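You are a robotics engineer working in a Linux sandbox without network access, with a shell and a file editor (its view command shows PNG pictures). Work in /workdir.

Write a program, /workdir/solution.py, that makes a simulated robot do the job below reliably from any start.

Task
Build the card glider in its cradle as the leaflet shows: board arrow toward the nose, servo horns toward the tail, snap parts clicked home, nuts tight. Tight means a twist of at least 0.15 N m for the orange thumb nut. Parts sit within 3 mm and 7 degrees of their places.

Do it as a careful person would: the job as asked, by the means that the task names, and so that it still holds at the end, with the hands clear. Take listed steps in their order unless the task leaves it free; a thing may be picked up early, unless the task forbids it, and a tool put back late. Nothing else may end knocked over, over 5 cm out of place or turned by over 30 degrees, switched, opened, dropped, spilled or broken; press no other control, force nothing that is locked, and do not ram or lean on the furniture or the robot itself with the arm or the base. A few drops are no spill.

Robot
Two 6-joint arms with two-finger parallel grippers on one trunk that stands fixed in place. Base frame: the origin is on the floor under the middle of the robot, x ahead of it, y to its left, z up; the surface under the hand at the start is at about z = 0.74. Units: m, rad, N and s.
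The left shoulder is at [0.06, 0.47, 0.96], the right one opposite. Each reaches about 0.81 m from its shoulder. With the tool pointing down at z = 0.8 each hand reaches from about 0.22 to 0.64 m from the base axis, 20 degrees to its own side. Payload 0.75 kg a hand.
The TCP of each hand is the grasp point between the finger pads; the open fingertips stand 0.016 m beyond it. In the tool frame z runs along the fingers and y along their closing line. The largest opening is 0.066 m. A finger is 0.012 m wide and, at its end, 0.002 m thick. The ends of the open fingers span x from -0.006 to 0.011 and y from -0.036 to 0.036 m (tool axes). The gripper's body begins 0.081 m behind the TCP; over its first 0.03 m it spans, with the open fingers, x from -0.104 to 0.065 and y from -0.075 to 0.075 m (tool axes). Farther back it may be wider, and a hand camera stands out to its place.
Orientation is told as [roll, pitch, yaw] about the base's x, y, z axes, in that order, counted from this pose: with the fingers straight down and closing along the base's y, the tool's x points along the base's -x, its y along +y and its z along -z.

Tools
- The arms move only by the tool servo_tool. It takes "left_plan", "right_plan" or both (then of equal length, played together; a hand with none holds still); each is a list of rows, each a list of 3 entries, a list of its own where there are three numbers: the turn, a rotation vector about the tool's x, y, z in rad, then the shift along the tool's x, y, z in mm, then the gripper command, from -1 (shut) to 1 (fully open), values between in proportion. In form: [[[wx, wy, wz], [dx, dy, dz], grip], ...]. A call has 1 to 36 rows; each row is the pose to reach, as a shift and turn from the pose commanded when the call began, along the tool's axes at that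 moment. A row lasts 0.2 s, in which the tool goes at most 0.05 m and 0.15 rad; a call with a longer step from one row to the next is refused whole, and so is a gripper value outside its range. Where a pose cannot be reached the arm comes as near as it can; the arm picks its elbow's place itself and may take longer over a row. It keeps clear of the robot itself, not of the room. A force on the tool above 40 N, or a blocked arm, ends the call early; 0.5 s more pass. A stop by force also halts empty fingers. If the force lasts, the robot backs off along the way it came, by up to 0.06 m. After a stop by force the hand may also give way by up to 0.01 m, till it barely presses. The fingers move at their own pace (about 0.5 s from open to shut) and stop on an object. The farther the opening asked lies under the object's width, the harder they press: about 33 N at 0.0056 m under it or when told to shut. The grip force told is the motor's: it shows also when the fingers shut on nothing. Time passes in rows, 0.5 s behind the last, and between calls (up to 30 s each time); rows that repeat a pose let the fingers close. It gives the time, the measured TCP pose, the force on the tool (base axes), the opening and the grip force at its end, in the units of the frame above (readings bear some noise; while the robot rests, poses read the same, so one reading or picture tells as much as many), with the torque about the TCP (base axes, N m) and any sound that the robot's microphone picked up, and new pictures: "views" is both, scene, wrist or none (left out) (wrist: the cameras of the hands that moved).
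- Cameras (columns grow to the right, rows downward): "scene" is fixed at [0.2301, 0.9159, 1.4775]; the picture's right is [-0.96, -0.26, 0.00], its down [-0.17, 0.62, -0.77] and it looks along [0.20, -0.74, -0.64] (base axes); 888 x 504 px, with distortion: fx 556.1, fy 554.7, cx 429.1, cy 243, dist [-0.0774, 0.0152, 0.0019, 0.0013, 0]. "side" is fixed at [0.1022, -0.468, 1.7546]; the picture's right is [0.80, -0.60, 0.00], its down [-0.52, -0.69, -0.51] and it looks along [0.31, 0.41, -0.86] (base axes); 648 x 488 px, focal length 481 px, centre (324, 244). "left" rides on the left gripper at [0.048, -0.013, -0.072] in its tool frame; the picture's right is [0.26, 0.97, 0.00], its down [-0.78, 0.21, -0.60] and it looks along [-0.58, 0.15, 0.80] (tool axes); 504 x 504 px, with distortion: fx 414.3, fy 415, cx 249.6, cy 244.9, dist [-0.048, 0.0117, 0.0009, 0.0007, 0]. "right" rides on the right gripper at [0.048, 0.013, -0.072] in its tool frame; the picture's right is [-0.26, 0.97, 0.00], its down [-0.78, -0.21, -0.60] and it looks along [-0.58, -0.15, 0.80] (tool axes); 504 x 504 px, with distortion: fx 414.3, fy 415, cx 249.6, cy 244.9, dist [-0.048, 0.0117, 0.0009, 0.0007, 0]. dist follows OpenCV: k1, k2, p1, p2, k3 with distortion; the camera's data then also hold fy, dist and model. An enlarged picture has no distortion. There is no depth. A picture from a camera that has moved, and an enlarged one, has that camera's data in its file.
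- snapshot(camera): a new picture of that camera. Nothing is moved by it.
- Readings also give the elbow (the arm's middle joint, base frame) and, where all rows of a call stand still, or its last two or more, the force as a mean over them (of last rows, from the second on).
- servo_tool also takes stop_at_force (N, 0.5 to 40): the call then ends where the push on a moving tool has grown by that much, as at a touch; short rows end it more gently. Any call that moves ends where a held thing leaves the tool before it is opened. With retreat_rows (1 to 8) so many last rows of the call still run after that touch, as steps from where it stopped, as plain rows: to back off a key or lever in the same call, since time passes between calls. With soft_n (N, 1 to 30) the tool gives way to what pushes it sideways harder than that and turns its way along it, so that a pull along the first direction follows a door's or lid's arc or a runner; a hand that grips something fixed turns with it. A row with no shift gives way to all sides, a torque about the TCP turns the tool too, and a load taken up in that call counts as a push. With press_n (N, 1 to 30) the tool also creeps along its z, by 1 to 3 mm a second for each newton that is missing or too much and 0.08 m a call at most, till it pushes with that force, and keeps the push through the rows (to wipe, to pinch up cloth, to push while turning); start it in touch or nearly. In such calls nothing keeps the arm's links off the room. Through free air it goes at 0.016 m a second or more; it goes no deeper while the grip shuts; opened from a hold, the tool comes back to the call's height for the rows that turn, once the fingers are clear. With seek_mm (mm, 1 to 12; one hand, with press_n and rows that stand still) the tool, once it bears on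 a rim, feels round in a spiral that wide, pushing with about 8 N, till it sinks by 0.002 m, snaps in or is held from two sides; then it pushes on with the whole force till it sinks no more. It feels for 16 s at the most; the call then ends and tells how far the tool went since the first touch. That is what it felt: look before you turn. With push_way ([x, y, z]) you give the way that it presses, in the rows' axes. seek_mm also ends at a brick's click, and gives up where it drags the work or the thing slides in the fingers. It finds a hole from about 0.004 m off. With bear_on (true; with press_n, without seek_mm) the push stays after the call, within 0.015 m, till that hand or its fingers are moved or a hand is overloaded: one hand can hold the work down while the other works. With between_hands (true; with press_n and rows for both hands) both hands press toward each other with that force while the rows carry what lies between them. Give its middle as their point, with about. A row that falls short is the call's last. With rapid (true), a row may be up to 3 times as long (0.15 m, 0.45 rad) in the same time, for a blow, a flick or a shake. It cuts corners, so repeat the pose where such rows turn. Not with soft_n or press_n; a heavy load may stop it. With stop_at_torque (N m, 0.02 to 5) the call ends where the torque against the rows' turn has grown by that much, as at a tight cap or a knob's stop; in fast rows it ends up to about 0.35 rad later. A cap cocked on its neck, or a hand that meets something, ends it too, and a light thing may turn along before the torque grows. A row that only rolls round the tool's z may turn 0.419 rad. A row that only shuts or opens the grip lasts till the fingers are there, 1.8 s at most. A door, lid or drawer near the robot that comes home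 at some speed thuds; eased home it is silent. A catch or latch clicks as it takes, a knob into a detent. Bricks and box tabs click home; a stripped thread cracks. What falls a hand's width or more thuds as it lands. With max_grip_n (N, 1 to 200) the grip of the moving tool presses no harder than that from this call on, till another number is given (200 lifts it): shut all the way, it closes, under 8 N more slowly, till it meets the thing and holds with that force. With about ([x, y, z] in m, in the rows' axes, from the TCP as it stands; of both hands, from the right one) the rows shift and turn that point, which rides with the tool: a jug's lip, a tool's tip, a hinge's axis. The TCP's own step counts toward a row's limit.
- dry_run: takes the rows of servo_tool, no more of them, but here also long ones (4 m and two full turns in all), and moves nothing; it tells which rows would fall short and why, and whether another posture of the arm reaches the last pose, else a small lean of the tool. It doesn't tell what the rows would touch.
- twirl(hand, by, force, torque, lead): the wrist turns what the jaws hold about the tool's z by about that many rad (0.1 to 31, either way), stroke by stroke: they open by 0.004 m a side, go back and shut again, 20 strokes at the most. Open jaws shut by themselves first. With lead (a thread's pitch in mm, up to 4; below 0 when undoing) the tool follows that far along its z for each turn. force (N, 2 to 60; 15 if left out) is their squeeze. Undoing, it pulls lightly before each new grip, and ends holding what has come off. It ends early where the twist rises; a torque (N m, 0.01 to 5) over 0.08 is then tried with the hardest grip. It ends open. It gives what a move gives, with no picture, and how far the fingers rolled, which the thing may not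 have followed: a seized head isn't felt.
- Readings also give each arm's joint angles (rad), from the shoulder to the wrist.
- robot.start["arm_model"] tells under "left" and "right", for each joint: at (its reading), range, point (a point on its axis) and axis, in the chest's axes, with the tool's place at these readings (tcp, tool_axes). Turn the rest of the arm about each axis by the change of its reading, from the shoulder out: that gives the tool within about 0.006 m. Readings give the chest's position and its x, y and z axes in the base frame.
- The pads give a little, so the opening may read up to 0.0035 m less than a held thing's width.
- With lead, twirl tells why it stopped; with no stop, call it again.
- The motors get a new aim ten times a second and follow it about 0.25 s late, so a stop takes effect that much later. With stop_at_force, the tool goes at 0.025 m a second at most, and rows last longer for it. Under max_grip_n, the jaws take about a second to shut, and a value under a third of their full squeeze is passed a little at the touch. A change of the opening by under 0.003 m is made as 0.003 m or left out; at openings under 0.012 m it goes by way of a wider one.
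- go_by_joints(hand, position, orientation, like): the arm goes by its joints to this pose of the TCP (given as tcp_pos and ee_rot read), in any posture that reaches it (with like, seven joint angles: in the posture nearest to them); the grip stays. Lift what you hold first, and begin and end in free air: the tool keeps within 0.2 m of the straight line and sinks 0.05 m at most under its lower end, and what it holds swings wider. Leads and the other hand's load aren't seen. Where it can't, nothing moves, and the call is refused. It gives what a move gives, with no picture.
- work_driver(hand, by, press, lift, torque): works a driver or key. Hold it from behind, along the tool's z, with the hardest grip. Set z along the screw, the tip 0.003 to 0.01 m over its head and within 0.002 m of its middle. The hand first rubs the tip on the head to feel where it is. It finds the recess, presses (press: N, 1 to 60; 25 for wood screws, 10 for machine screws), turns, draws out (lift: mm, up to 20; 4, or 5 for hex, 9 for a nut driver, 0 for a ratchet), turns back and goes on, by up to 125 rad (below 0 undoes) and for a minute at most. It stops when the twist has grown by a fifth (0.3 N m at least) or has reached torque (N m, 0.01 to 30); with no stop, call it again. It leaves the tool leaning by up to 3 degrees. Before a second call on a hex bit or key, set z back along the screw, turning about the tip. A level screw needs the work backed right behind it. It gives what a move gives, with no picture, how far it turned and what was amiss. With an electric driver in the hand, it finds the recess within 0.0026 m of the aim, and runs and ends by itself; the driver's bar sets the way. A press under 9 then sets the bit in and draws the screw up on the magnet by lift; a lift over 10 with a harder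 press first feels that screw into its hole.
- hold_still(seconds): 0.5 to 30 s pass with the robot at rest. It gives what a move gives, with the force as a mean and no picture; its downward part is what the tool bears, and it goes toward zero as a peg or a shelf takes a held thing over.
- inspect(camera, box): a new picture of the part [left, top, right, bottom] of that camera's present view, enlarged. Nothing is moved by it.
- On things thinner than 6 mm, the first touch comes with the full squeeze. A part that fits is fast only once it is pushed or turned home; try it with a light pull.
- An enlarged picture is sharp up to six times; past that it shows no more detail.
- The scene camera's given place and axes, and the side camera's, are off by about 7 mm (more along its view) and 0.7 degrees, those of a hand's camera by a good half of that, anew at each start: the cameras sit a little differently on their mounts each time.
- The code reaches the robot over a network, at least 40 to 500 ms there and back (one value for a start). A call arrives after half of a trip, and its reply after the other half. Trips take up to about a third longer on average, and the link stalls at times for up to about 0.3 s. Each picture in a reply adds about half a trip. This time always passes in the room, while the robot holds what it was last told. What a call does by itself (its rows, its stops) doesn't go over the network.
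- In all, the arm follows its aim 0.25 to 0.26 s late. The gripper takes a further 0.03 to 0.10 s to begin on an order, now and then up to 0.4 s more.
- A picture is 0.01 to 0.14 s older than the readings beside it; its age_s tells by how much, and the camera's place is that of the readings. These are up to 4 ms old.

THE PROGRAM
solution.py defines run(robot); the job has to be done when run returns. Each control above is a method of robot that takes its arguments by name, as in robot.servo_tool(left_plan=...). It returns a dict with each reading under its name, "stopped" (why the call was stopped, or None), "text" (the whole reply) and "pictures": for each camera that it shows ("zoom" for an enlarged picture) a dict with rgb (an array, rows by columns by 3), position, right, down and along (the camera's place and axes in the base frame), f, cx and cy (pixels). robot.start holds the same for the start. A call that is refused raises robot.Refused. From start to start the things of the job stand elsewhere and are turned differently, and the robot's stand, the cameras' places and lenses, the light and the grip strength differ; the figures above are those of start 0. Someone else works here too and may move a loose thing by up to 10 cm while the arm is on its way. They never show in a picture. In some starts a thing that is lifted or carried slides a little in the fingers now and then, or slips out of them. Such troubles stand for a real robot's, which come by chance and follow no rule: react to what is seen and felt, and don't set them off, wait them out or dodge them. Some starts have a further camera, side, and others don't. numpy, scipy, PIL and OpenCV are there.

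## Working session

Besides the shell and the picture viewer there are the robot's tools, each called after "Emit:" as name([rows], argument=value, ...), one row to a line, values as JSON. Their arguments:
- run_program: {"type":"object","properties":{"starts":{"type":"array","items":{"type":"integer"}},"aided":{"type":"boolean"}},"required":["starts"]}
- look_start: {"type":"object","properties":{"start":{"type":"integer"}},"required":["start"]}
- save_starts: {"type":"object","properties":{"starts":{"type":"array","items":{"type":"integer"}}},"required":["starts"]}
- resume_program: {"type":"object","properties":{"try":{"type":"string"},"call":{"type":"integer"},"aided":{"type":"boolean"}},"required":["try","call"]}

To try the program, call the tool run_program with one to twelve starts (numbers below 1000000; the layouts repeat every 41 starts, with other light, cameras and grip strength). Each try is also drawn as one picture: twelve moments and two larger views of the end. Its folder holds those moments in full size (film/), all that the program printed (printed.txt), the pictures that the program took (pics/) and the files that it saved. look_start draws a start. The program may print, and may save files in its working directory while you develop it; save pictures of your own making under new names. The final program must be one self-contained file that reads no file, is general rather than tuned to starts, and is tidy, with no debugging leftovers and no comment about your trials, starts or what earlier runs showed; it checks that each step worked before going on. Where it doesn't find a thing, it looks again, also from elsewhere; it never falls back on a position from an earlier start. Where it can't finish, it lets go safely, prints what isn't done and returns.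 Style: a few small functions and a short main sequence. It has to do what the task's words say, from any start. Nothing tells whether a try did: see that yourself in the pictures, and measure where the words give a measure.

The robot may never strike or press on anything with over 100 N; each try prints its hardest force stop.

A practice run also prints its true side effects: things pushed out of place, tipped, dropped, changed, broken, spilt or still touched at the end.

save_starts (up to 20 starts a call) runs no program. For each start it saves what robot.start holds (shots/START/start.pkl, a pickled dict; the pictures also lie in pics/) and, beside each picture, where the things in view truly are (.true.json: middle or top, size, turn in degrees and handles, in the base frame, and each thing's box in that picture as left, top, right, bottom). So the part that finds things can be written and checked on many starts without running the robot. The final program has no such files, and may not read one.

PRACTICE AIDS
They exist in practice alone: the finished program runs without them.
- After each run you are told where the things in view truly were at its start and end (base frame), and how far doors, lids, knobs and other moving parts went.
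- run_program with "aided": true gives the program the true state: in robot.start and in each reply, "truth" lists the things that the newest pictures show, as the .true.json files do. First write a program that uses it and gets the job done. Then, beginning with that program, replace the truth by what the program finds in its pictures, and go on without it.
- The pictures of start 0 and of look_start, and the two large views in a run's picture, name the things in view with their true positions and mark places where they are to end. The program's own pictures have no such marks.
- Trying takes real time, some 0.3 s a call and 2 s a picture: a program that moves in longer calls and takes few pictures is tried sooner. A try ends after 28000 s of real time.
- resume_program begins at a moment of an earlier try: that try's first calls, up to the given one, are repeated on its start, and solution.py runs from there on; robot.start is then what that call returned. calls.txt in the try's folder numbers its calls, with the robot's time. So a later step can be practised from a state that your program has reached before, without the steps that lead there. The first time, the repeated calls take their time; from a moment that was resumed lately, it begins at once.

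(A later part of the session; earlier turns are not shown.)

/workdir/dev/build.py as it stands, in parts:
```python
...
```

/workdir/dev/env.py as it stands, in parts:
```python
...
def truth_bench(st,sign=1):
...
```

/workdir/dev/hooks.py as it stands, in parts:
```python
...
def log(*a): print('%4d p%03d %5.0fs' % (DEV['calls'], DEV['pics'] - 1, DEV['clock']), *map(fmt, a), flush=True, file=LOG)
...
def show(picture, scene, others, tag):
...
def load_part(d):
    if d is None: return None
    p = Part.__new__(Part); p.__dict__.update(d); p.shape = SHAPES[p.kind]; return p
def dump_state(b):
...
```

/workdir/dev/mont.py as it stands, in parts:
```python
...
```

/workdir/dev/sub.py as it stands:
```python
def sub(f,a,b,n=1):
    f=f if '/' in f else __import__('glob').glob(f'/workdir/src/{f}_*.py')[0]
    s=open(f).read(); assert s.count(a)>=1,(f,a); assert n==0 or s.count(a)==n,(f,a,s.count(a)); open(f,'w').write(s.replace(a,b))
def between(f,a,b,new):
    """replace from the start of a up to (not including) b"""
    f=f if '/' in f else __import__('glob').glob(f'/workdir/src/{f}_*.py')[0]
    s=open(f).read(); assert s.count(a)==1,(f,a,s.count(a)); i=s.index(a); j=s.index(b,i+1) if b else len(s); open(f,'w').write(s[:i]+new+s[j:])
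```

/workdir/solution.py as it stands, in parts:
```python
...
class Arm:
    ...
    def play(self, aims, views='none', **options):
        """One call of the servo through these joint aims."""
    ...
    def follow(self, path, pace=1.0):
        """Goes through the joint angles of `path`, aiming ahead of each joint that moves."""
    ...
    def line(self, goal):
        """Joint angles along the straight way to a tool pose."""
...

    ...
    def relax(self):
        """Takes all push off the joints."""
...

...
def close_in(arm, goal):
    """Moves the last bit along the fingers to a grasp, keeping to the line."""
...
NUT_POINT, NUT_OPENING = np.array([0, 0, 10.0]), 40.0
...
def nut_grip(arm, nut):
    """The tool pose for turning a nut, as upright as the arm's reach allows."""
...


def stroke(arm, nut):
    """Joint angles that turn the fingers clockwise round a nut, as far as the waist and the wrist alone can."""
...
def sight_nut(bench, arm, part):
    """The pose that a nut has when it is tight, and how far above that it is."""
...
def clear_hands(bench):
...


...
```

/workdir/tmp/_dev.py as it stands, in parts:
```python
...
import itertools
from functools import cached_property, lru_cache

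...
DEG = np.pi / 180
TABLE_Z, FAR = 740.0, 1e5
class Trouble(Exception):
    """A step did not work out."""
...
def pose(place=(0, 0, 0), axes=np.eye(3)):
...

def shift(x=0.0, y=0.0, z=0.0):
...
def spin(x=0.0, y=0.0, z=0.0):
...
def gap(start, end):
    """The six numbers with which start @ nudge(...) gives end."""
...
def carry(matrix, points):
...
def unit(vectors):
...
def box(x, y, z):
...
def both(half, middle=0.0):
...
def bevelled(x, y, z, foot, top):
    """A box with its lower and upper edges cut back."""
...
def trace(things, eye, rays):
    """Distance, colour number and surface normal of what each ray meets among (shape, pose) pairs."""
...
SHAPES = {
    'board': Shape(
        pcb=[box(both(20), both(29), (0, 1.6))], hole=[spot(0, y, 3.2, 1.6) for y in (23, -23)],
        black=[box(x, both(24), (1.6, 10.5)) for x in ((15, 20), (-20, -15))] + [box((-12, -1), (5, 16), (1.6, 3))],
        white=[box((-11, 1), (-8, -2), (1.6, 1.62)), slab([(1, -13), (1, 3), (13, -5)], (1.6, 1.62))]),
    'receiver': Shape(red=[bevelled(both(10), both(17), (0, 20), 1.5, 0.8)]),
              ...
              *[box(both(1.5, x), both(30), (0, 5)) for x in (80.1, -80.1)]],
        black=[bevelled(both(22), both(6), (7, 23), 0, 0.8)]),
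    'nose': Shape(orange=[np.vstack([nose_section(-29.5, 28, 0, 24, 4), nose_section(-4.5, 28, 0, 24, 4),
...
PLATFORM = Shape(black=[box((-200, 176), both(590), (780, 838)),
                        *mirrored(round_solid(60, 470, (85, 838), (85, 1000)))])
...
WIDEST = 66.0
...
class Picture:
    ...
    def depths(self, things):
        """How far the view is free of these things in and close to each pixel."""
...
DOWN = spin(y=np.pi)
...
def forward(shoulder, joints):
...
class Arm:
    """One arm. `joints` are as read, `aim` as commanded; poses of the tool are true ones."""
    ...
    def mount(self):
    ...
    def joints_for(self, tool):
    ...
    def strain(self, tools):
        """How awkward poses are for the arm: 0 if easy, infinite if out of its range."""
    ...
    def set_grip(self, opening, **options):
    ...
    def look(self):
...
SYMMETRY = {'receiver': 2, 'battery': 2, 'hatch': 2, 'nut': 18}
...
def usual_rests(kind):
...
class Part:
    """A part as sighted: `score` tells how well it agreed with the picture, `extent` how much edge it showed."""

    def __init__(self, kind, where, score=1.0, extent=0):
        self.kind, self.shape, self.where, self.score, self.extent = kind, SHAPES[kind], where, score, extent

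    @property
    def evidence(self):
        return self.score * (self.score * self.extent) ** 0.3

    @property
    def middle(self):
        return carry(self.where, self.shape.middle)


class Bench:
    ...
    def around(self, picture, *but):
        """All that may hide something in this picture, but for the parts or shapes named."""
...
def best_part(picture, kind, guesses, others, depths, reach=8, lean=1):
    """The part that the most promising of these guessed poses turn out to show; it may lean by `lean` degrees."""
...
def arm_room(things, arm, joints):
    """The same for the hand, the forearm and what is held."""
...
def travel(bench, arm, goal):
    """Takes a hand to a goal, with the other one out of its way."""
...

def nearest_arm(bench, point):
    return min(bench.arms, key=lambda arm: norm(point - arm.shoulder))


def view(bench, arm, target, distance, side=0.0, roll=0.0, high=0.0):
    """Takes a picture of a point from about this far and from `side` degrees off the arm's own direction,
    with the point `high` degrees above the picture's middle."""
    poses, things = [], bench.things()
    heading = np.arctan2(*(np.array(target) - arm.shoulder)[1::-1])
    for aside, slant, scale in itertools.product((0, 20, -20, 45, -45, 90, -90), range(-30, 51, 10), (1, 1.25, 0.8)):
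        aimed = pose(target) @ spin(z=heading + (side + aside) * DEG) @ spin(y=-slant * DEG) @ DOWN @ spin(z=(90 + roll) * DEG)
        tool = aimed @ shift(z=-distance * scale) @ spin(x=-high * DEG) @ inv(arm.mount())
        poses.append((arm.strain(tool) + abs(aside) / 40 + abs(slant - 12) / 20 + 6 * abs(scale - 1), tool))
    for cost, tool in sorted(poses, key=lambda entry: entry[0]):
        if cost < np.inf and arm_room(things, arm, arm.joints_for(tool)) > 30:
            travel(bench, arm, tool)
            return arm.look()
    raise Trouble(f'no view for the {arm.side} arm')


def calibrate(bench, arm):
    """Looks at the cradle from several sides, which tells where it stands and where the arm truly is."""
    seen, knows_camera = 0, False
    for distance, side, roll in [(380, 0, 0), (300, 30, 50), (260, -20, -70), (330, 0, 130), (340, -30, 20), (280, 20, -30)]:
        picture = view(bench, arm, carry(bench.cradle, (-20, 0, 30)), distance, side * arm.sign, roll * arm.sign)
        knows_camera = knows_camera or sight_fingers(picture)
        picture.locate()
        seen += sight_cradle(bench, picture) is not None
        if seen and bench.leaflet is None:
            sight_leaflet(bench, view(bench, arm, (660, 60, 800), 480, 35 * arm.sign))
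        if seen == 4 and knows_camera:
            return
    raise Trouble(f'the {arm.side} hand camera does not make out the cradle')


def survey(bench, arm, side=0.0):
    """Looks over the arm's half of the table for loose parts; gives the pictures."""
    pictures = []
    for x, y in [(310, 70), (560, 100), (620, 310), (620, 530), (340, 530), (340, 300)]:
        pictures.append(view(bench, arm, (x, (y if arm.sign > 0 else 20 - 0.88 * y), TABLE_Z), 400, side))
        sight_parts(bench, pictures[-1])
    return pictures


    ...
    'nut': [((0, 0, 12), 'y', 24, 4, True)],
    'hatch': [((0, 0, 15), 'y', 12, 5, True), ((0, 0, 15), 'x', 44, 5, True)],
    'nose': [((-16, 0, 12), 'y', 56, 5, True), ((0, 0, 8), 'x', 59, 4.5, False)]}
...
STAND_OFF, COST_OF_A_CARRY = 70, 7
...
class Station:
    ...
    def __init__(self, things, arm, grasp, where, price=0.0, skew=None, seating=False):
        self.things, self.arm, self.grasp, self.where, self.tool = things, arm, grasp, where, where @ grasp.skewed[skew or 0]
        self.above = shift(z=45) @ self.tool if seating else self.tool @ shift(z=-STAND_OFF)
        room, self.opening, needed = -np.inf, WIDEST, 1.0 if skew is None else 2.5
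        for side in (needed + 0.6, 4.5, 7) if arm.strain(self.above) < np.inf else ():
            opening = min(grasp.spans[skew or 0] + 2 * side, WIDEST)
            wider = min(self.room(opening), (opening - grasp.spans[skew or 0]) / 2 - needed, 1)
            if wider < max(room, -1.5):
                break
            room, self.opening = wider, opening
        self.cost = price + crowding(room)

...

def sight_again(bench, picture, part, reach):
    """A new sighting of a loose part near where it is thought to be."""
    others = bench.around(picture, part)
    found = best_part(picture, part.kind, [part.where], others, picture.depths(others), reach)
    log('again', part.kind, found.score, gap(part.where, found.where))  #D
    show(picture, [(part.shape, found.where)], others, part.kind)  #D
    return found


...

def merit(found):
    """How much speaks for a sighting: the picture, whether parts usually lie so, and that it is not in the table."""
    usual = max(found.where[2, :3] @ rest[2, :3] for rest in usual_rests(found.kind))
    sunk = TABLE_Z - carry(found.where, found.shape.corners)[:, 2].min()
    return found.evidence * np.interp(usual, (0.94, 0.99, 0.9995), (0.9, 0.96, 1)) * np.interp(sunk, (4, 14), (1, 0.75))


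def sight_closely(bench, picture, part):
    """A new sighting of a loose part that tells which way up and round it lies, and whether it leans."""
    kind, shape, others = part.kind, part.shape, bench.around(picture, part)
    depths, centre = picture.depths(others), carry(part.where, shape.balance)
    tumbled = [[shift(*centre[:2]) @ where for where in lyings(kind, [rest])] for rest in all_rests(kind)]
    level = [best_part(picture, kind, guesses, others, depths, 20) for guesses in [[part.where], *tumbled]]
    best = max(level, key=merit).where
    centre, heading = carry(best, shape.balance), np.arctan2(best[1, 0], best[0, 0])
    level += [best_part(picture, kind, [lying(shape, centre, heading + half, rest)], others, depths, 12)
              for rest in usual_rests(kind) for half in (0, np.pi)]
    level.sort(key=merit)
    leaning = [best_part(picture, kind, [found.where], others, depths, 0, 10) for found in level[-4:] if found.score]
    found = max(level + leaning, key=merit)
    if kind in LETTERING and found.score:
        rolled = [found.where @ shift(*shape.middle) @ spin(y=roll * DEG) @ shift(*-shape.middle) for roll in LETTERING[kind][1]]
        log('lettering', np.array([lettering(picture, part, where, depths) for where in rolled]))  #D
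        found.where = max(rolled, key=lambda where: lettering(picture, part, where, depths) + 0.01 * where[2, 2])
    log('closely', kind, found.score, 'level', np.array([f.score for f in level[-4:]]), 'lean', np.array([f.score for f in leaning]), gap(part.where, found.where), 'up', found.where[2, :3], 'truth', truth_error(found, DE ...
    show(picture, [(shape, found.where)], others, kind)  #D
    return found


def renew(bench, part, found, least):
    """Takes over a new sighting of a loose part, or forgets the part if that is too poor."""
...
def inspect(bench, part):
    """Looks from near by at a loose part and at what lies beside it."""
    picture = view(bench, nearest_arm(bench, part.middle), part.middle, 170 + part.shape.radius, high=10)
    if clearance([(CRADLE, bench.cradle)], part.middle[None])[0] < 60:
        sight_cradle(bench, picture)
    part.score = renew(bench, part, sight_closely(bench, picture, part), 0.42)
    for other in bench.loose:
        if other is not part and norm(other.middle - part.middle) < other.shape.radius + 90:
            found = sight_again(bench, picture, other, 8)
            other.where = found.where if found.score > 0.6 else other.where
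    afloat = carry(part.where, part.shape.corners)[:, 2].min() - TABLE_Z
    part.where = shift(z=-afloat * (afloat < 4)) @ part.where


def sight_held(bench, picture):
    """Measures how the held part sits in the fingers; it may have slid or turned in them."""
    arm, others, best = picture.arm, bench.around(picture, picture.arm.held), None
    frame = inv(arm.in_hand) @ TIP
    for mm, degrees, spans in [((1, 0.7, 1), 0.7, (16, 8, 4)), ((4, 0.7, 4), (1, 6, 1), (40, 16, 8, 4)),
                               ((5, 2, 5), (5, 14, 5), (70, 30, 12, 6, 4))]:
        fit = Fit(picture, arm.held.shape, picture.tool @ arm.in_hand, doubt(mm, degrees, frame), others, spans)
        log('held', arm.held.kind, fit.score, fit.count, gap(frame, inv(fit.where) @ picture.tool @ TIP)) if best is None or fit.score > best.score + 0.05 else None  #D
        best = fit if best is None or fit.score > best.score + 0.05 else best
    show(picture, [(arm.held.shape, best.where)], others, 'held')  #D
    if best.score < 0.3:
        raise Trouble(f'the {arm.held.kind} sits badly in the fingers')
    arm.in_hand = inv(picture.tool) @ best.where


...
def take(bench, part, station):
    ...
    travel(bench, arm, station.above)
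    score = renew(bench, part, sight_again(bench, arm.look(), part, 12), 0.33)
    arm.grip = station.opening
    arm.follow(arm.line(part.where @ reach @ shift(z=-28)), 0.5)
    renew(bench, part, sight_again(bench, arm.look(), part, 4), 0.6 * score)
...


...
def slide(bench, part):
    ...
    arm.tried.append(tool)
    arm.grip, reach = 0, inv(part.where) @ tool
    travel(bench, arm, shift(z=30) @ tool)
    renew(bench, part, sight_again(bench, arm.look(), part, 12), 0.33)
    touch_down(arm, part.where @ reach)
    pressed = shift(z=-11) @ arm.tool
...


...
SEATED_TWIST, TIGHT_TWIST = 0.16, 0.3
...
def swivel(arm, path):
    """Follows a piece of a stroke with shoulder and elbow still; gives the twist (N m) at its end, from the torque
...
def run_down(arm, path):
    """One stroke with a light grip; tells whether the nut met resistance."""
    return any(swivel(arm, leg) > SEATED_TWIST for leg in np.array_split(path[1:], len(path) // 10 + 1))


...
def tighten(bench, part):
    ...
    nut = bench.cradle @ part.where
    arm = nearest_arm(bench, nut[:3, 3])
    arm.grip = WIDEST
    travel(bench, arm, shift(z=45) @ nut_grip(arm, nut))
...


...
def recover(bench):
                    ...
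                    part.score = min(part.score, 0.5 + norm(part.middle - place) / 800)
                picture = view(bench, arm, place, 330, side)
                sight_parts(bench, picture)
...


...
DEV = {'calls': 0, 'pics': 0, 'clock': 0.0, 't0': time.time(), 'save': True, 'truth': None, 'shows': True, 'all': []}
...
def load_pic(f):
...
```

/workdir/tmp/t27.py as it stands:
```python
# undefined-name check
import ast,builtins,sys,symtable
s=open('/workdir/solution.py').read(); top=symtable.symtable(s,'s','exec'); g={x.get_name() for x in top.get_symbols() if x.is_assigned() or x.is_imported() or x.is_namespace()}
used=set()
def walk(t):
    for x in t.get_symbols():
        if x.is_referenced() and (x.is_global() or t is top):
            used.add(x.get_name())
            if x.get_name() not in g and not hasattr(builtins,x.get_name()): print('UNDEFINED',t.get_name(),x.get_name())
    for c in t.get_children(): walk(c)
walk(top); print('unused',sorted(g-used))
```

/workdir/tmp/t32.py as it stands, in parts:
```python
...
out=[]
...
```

```bash
cd /workdir; dev/py - <<'E'
from sub import *
sub('01',"cached_property, lru_cache","cached_property, lru_cache, partial")
sub('03',"black=[bevelled(both(22), both(6), (7, 23), 0, 0.8)])","black=[box(both(22), both(7), (7, 22.5))])")
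sub('08',"'y', 12, 5, True)","'y', 14, 5, True)")
sub('06','''    """A part as sighted: `score` tells how well it agreed with the picture, `extent` how much edge it showed."""

    def __init__(self, kind, where, score=1.0, extent=0):
        self.kind, self.shape, self.where, self.score, self.extent = kind, SHAPES[kind], where, score, extent
''','''    """A part as sighted: `score` tells how well it agreed with the picture, `extent` how much edge it showed,
    `heading_checked` whether a second view has told its front from its back."""

    def __init__(self, kind, where, score=1.0, extent=0):
        self.kind, self.shape, self.where, self.score, self.extent = kind, SHAPES[kind], where, score, extent
        self.heading_checked = False
''')
between('07','def view(','def calibrate(','''def hidden(bench, part, eye):
    """The share of a part that other things hide from this eye."""
    rays = carry(part.where, part.shape.outline) - eye
    return (trace(bench.things(part), eye, unit(rays))[0] < norm(rays, axis=1) - 2).mean()


def view(bench, arms, target, distance, side=0.0, roll=0.0, part=None):
    """Takes a picture of a point with one of these arms, from about this far and from `side` degrees off the arm's
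    own direction. A part that lies there is kept in plain sight, a little above the picture's middle."""
    poses, things, best = [], bench.things(), (np.inf, None, None)
    for arm, aside, slant, scale in itertools.product(arms, (0, 20, -20, 45, -45, 90, -90), range(-30, 51, 10), (1, 1.25, 0.8)):
        way = np.array(target) - arm.shoulder
        aimed = pose(target) @ spin(z=np.arctan2(way[1], way[0]) + (side + aside) * DEG) @ spin(y=-slant * DEG) @ DOWN
        camera = aimed @ spin(z=(90 + roll) * DEG) @ shift(z=-distance * scale) @ spin(x=-10 * DEG if part else 0)
        tool = camera @ inv(arm.mount())
        poses.append((arm.strain(tool) + abs(aside) / 40 + abs(slant - 12) / 20 + 6 * abs(scale - 1) + norm(way) / 60, arm, tool))
    for price, arm, tool in sorted(poses, key=lambda entry: entry[0]):
        if price < best[0] and arm_room(things, arm, arm.joints_for(tool)) > 30:
            price += 8 * hidden(bench, part, (tool @ arm.mount())[:3, 3]) if part else 0
            best = min(best, (price, arm, tool), key=lambda entry: entry[0])
    if best[1] is None:
        raise Trouble('a hand camera cannot be brought to where it has to look')
    travel(bench, *best[1:])
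    return best[1].look()


''')
sub('07',"view(bench, arm, carry(","view(bench, [arm], carry(")
sub('07',"view(bench, arm, (660","view(bench, [arm], (660")
sub('07',"view(bench, arm, (x, ","view(bench, [arm], (x, ")
sub('11',"view(bench, arm, place","view(bench, [arm], place")
sub('09',"view(bench, nearest_arm(bench, part.middle), part.middle, 170 + part.shape.radius, high=10)","view(bench, bench.arms, part.middle, 170 + part.shape.radius, part=part)")
sub('07','''def nearest_arm(bench, point):
    return min(bench.arms, key=lambda arm: norm(point - arm.shoulder))


''','')
sub('10',"    arm = nearest_arm(bench, nut[:3, 3])\n","    arm = min(bench.arms, key=lambda arm: norm(nut[:3, 3] - arm.shoulder))\n")
sub('09','''def sight_again(bench, picture, part, reach):
    """A new sighting of a loose part near where it is thought to be."""
    others = bench.around(picture, part)
    found = best_part(picture, part.kind, [part.where], others, picture.depths(others), reach)
''','''def sight_again(bench, picture, part, reach, yaw=0.0):
    """A new sighting of a loose part near where it is thought to be, or turned there by `yaw`."""
    others, guess = bench.around(picture, part), pose(part.middle) @ spin(z=yaw) @ pose(-part.middle) @ part.where
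    found = best_part(picture, part.kind, [guess], others, picture.depths(others), reach)
''')
sub('09',"    log('again', part.kind, found.score, gap(part.where, found.where))  #D\n    show(picture, [(part.shape, found.where)], others, part.kind)  #D",
 "    log('turned' if yaw else 'again', part.kind, found.score, gap(guess, found.where), found.evidence)  #D\n    yaw or show(picture, [(part.shape, found.where)], others, part.kind)  #D")
between('09','def merit(','def sight_closely(','''def merit(part, found):
    """How much speaks for a new sighting of a part: the picture, whether parts usually lie so, that it is not in
    the table, and that it has not swapped its ends."""
    usual = max(found.where[2, :3] @ rest[2, :3] for rest in usual_rests(found.kind))
    sunk = TABLE_Z - carry(found.where, found.shape.corners)[:, 2].min()
    swapped = part.heading_checked and found.where[:3, 0] @ part.where[:3, 0] < -0.7
    return (found.evidence * np.interp(usual, (0.94, 0.99, 0.9995), (0.9, 0.96, 1)) * np.interp(sunk, (4, 14), (1, 0.75))
            * (0.8 if swapped else 1))


''')
sub('09',"key=merit","key=worth",3)
sub('09',"    kind, shape, others = part.kind, part.shape, bench.around(picture, part)\n    depths, centre","    kind, shape, others, worth = part.kind, part.shape, bench.around(picture, part), partial(merit, part)\n    depths, centre")
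sub('09','''def sight_held(''','''def confirm(bench, picture, part):
    """Sights a part from the hand that comes for it, and checks which way round it lies; gives the score."""
    found, part.heading_checked = sight_again(bench, picture, part, 12), True
    turned = found if part.kind in SYMMETRY else sight_again(bench, picture, part, 12, np.pi)
    if turned.evidence > 1.2 * found.evidence:
        renew(bench, part, turned, 0.45)
        raise Trouble(f'the {part.kind} lies the other way round')
    return renew(bench, part, found, 0.33)


def sight_held(''')
sub('09','''    score = renew(bench, part, sight_again(bench, arm.look(), part, 12), 0.33)
    arm.grip = station.opening
''','''    score = confirm(bench, arm.look(), part)
    arm.set_grip(station.opening)
''')
sub('09','''    arm.grip, reach = 0, inv(part.where) @ tool
    travel(bench, arm, shift(z=30) @ tool)
    renew(bench, part, sight_again(bench, arm.look(), part, 12), 0.33)
''','''    arm.grip, reach = WIDEST, inv(part.where) @ tool
    travel(bench, arm, tool @ shift(z=-STAND_OFF))
    confirm(bench, arm.look(), part)
    arm.set_grip(0)
''')
sub('08','''        self.things, self.arm, self.grasp, self.where, self.tool = things, arm, grasp, where, where @ grasp.skewed[skew or 0]
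''','''        self.arm, self.grasp, self.where, self.tool = arm, grasp, where, where @ grasp.skewed[skew or 0]
        body_as_read = (PLATFORM, self.tool @ inv(forward(arm.shoulder, arm.joints_for(self.tool))))
        self.things = [*things, body_as_read]
''')
sub('10','''    """One stroke with a light grip; tells whether the nut met resistance."""
    return any(swivel(arm, leg) > SEATED_TWIST for leg in np.array_split(path[1:], len(path) // 10 + 1))
''','''    """One stroke with a light grip; tells whether the nut met resistance, or the fingers ride off it."""
    legs, width = np.array_split(path[1:], len(path) // 10 + 1), arm.opening
    return any(swivel(arm, leg) > SEATED_TWIST or arm.opening < width - 1.5 for leg in legs)
''')
E
sed -i "s/p = Part.__new__(Part); p.__dict__.update(d)/p = Part.__new__(Part); p.heading_checked = False; p.__dict__.update(d)/" dev/hooks.py
python dev/build.py - ; timeout 60 dev/py tmp/t27.py; cat dev/env.py | head -60; cat tmp/t17.py; ls dev
```

```text
2115 lines
unused ['load_pic', 'load_trace', 'resume']
import sys,glob,os,json
for _k in ('OMP_NUM_THREADS','OPENBLAS_NUM_THREADS'): os.environ[_k]='1'
sys.path.insert(0,'/workdir/dev')
from build import source
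from mont import mont
open('/workdir/tmp/_dev.py','w').write(source(True)+open('/workdir/dev/hooks.py').read())
exec(compile(open('/workdir/tmp/_dev.py').read(),'/workdir/tmp/_dev.py','exec'))
def truth_of(start): 
    out=[]
    for f in sorted(glob.glob(f'/workdir/shots/{start%41}/pics/*.true.json')):
        for t in json.load(open(f))['things']:
            if not any(t['name']==o['name'] and t['centre']==o['centre'] for o in out): out.append(t)
    return out
class Refused(Exception): pass
class Fake:
    """kinematic stand-in"""
    Refused=Refused
    def __init__(s,start=0):
        s.start=pickle.load(open(f'/workdir/shots/{start}/start.pkl','rb')); s.r=dict(s.start); s.r['text']=''; s.t=0
    def go_by_joints(s,**kw): return s.r
    def servo_tool(s,views='none',**kw):
        for h in ('left','right'):
            if h+'_plan' in kw:
                rows=kw[h+'_plan']; w,d,g=rows[-1]; s.t+=0.5+0.2*len(rows)
                prev=np.eye(4)
                for w_,d_,_ in rows:
                    P=nudge(np.r_[d_,w_]); e=gap(prev,P); assert norm(e[:3])<=50 and norm(e[3:])<=0.15,e; prev=P
                P=pose(1000*np.array(s.r[h+'_tcp_pos']),Rotation.from_euler('xyz',s.r[h+'_ee_rot']).as_matrix())@DOWN@nudge(np.r_[d,w])@inv(DOWN)
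                s.r=dict(s.r); s.r[h+'_tcp_pos']=P[:3,3]/1000; s.r[h+'_ee_rot']=Rotation.from_matrix(P[:3,:3]).as_euler('xyz'); s.r[h+'_gripper_width']=(g+1)*0.033; s.r['clock']=s.t
        return s.r
def truth_bench(st,sign=1):
    b=Bench(Fake(st)); c=pickle.load(open('/workdir/tmp/cradles.pkl','rb'))[st]; l=pickle.load(open('/workdir/tmp/leaflets.pkl','rb'))[st]
    if st==23: l=(c[0]+230,c[1]+20,0)
    b.calibration.state[:3]=c; b.cradle_found=True; b.leaflet=shift(l[0],l[1],740)@spin(z=l[2])
    for t in truth_of(st):
        k=NAMES.get(t['name'])
        if k and not any(p.kind==k and norm(p.middle[:2]-1000*np.array(t['centre'][:2]))<5 for p in b.loose):
            roll=t['tilt']*sign if t['tilt']>45 else 0
            w=lying(SHAPES[k],(0,0),t['yaw']*DEG,spin(x=roll*DEG)); b.loose.append(Part(k,shift(*(1000*np.array(t['centre'])-carry(w,SHAPES[k].middle))[:2])@w))
    return b
from env import *
DEV['shows']=False
def desc(s): return '| %s w%d c%.1f k%.0f l%.0f t%.0f'%(s.arm.side[0],s.grasp.width,s.cost,norm(gap(s.where@s.grasp.tool,s.tool)[3:])/DEG,np.arccos(-s.tool[2,2])/DEG,np.arccos(np.clip(s.where[2,2],-1,1))/DEG)
for st in map(int,sys.argv[1].split(',')):
    b=truth_bench(st,1 if st%2 else -1); print('start',st,'missing',b.missing(),flush=True)
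    for k,at in STEPS:
        shade=[(shadow([(k,at)]),b.cradle)]
        for p in list(b.loose):
            if p.kind!=k and clearance(shade,carry(p.where,p.shape.points)).min()<12:
                t=time.time(); m=plan(b,p,free_spots(b,p,[present_rest(p)])); print(' ',st,'ROOM for',k,p.kind,'%.1fs'%(time.time()-t),*map(desc,m),flush=True)
                if m: p.where=fallen(p.shape,m[1].where)
        seat=shift(*at); iv=carry(b.cradle,joined(base_of(b,seat)).middle); t=time.time()
        ps=[p for p in b.loose if p.kind==k]
        if len(ps)>1: ps.sort(key=lambda p: total_cost(plan(b,p,(),b.cradle@seat,iv)))
        m=[]
        for p in ps:
            m=plan_to_seat(b,p,b.cradle@seat,iv)
            if m: break
        if ps:
            if not m or len(m)>2 or max(s.cost for s in m)>4 or time.time()-t>5: print(' ',st,k,'NONE' if not m else '','%.1fs'%(time.time()-t),p.middle[:2].round(),*map(desc,m),flush=True)
            b.loose.remove(p)
        b.fitted.append(Part(k,seat))
__pycache__
ba0.py
base.py
build.py
c1.py
c2.py
c3.py
c4.py
c5.py
cam.py
drv.py
env.py
fg.py
fg2.py
fg3.py
g1.py
g2.py
g3.py
geo.py
h1.py
hooks.py
lib.py
lib2.py
m
m_a.py
m_b.py
m_c.py
m_j.py
m_j2.py
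m_j3.py
m_k.py
m_n.py
m_n2.py
m_p.py
m_survey.py
mont.py
orth.py
py
st1.py
sub.py
```

```bash
cd /workdir; cat > tmp/t48.py <<'E'
from env import *
import env
DEV['shows']=False
got={}
def fake_travel(b,arm,tool): got.update(arm=arm,tool=tool)
env.travel=fake_travel; env.Arm.look=lambda s:None
for st in map(int,sys.argv[1].split(',')):
    b=truth_bench(st,1); out=[]; t=time.time()
    for p in b.loose:
        view(b,b.arms,p.middle,170+p.shape.radius,part=p); a=got['arm']; cam=got['tool']@a.mount(); h=hidden(b,p,cam[:3,3])
        near=min(b.arms,key=lambda x:norm(p.middle-x.shoulder))
        if h>0.1 or a is not near: out.append('%s %s h%.2f d%.0f%s'%(p.kind,p.middle[:2].round(),h,norm(cam[:3,3]-p.middle),'' if a is near else ' other'))
    print(st,'%.2fs each'%((time.time()-t)/len(b.loose)),*out,sep=' | ',flush=True)
E
cat > tmp/t49.py <<'E'
from env import *
DEV['shows']=False
b,pic=load_pic('/workdir/runs/025_start0/rec/p096.pkl'); p=[q for q in b.loose if q.kind=='fin'][0]; p.heading_checked=True; sight_closely(b,pic,p)
b,pic=load_pic('/workdir/runs/025_start0/rec/p097.pkl'); p=[q for q in b.loose if q.kind=='fin'][0]
try: confirm(b,pic,p)
except Trouble as t: print(t,p.where[:3,0])
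E
(timeout 500 dev/py tmp/t48.py 7,0,1,2,3,4,5,6,8,9,10,11,12,13,14,15,16,17,18,19 > tmp/o1.txt 2>&1 &  timeout 100 dev/py tmp/t49.py; timeout 400 dev/py tmp/t48.py 20,21,22,23,24,25,26,27,28,29,30,31,32,33,34,35,36,37,38,39 > tmp/o2.txt 2>&1; wait); cat tmp/o1.txt tmp/o2.txt
```

```text
 425 p097     0s closely fin 0.68 level [0.63 0.67 0.68 0.68] lean [0.66 0.67 0.66 0.66] [0.07 3.76 -1.48 | 0.19 -0.06 -1.42] up [0. 0. 1.] truth [-2.2   1.22 -1.48  0.58  0.2 ]
 427 p098     0s again fin 0.38 [0.57 0.63 -1.92 | 0.94 -1.10 -0.22] 1.38
 427 p098     0s turned fin 0.67 [-0.56 1.81 -2.50 | 1.84 -3.20 0.23] 2.99
the fin lies the other way round [ 1.   -0.03 -0.  ]
7 | 0.26s each | receiver [622.  26.] h0.00 d240 other
0 | 0.24s each | receiver [310.  12.] h0.00 d192 other | servo [568.   9.] h0.00 d245 other
1 | 0.33s each
2 | 0.27s each
3 | 0.25s each
4 | 0.25s each
5 | 0.23s each | receiver [228. -14.] h0.00 d240 other
6 | 0.30s each
8 | 0.29s each
9 | 0.33s each
10 | 0.29s each
11 | 0.29s each
12 | 0.29s each
13 | 0.29s each
14 | 0.33s each | receiver [377.   4.] h0.00 d192 other
15 | 0.28s each
16 | 0.29s each
17 | 0.30s each
18 | 0.36s each
19 | 0.30s each
20 | 0.29s each
21 | 0.29s each
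22 | 0.28s each | nut [477.   3.] h0.00 d185 other
23 | 0.27s each
24 | 0.26s each
25 | 0.28s each
26 | 0.29s each
27 | 0.30s each | receiver [575.   9.] h0.00 d240 other
28 | 0.29s each
29 | 0.31s each
30 | 0.35s each
31 | 0.31s each | receiver [620.  -8.] h0.00 d240 other
32 | 0.31s each
33 | 0.30s each
34 | 0.30s each
35 | 0.27s each
36 | 0.33s each
37 | 0.31s each
38 | 0.26s each
39 | 0.31s each
```

```bash
cd /workdir; cat > dev/m_t.py <<'E'

def probe(bench, part, sign):
    nut = bench.cradle @ part.where
    arm = min(bench.arms, key=lambda arm: norm(nut[:3, 3] - arm.shoulder))
    arm.grip = WIDEST
    travel(bench, arm, shift(z=45) @ nut_grip(arm, nut))
    nut = sight_nut(bench, arm, part)[0]
    arm.grip = NUT_OPENING
    close_in(arm, nut_grip(arm, nut)); arm.relax(); path = stroke(arm, nut)
    mid = np.searchsorted(path[:, 5], arm.joints[5])
    seq = [arm.joints, *(path[mid + 1:mid + 7] if sign > 0 else path[:mid - 1][::-1][:5])]
    def yaw():
        r = arm.play([arm.aim], views='wrist'); ts = [t for t in r.get('truth', []) if 'nut' in t['name']]
        t = min(ts, key=lambda t: norm(1000 * np.array(t['centre']) - nut[:3, 3]), default=None)
        return (t['yaw'], t['centre']) if t else None
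    log('PROBE start', sign, yaw())
    arm.set_grip(0, max_grip_n=200)
    for joints in np.vstack([np.linspace(a, b, 4)[1:] for a, b in zip(seq, seq[1:])]):
        tw = swivel(arm, [joints]); log('PROBE', sign, tw, 'roll', arm.joints[5] / DEG, 'w', arm.opening, yaw())
        if abs(tw) > 0.9 or arm.opening < 19: break
    arm.relax(); arm.set_grip(NUT_OPENING); log('PROBE end', yaw()); arm.grip = WIDEST
    arm.follow(arm.line(shift(z=45) @ nut_grip(arm, nut)), 0.4)
_run2 = run
def run(robot):
    import traceback
    _run2(robot); b = DEV['bench']; nuts = [p for p in b.fitted if p.kind == 'nut']; n = int(os.getcwd().split('start')[-1].split('/')[0])
    if len(b.fitted) == 16 and n % 2 == 0:
        try:
            for p, sign in zip(nuts, (1, -1) if n % 4 else (-1, 1)): probe(b, p, sign)
            clear_hands(b)
        except Exception: log(traceback.format_exc())
E
python dev/build.py dev/m_t.py; grep -n "getcwd" solution.py | head; rm -rf tmp/src_run026; cp -r src tmp/src_run026; df -h /workdir | tail -1; du -sh runs/025_start0
```

```text
2146 lines
2035:LOG = open('log.txt', 'a') if '/runs/' in os.getcwd() else sys.stdout
2096:TRACE = open('trace.pkl', 'ab') if '/runs/' in os.getcwd() else None
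2141:    _run2(robot); b = DEV['bench']; nuts = [p for p in b.fitted if p.kind == 'nut']; n = int(os.getcwd().split('start')[-1].split('/')[0])
/dev/vda        252G  6.3G   75G   8% /
147M	runs/025_start0
```

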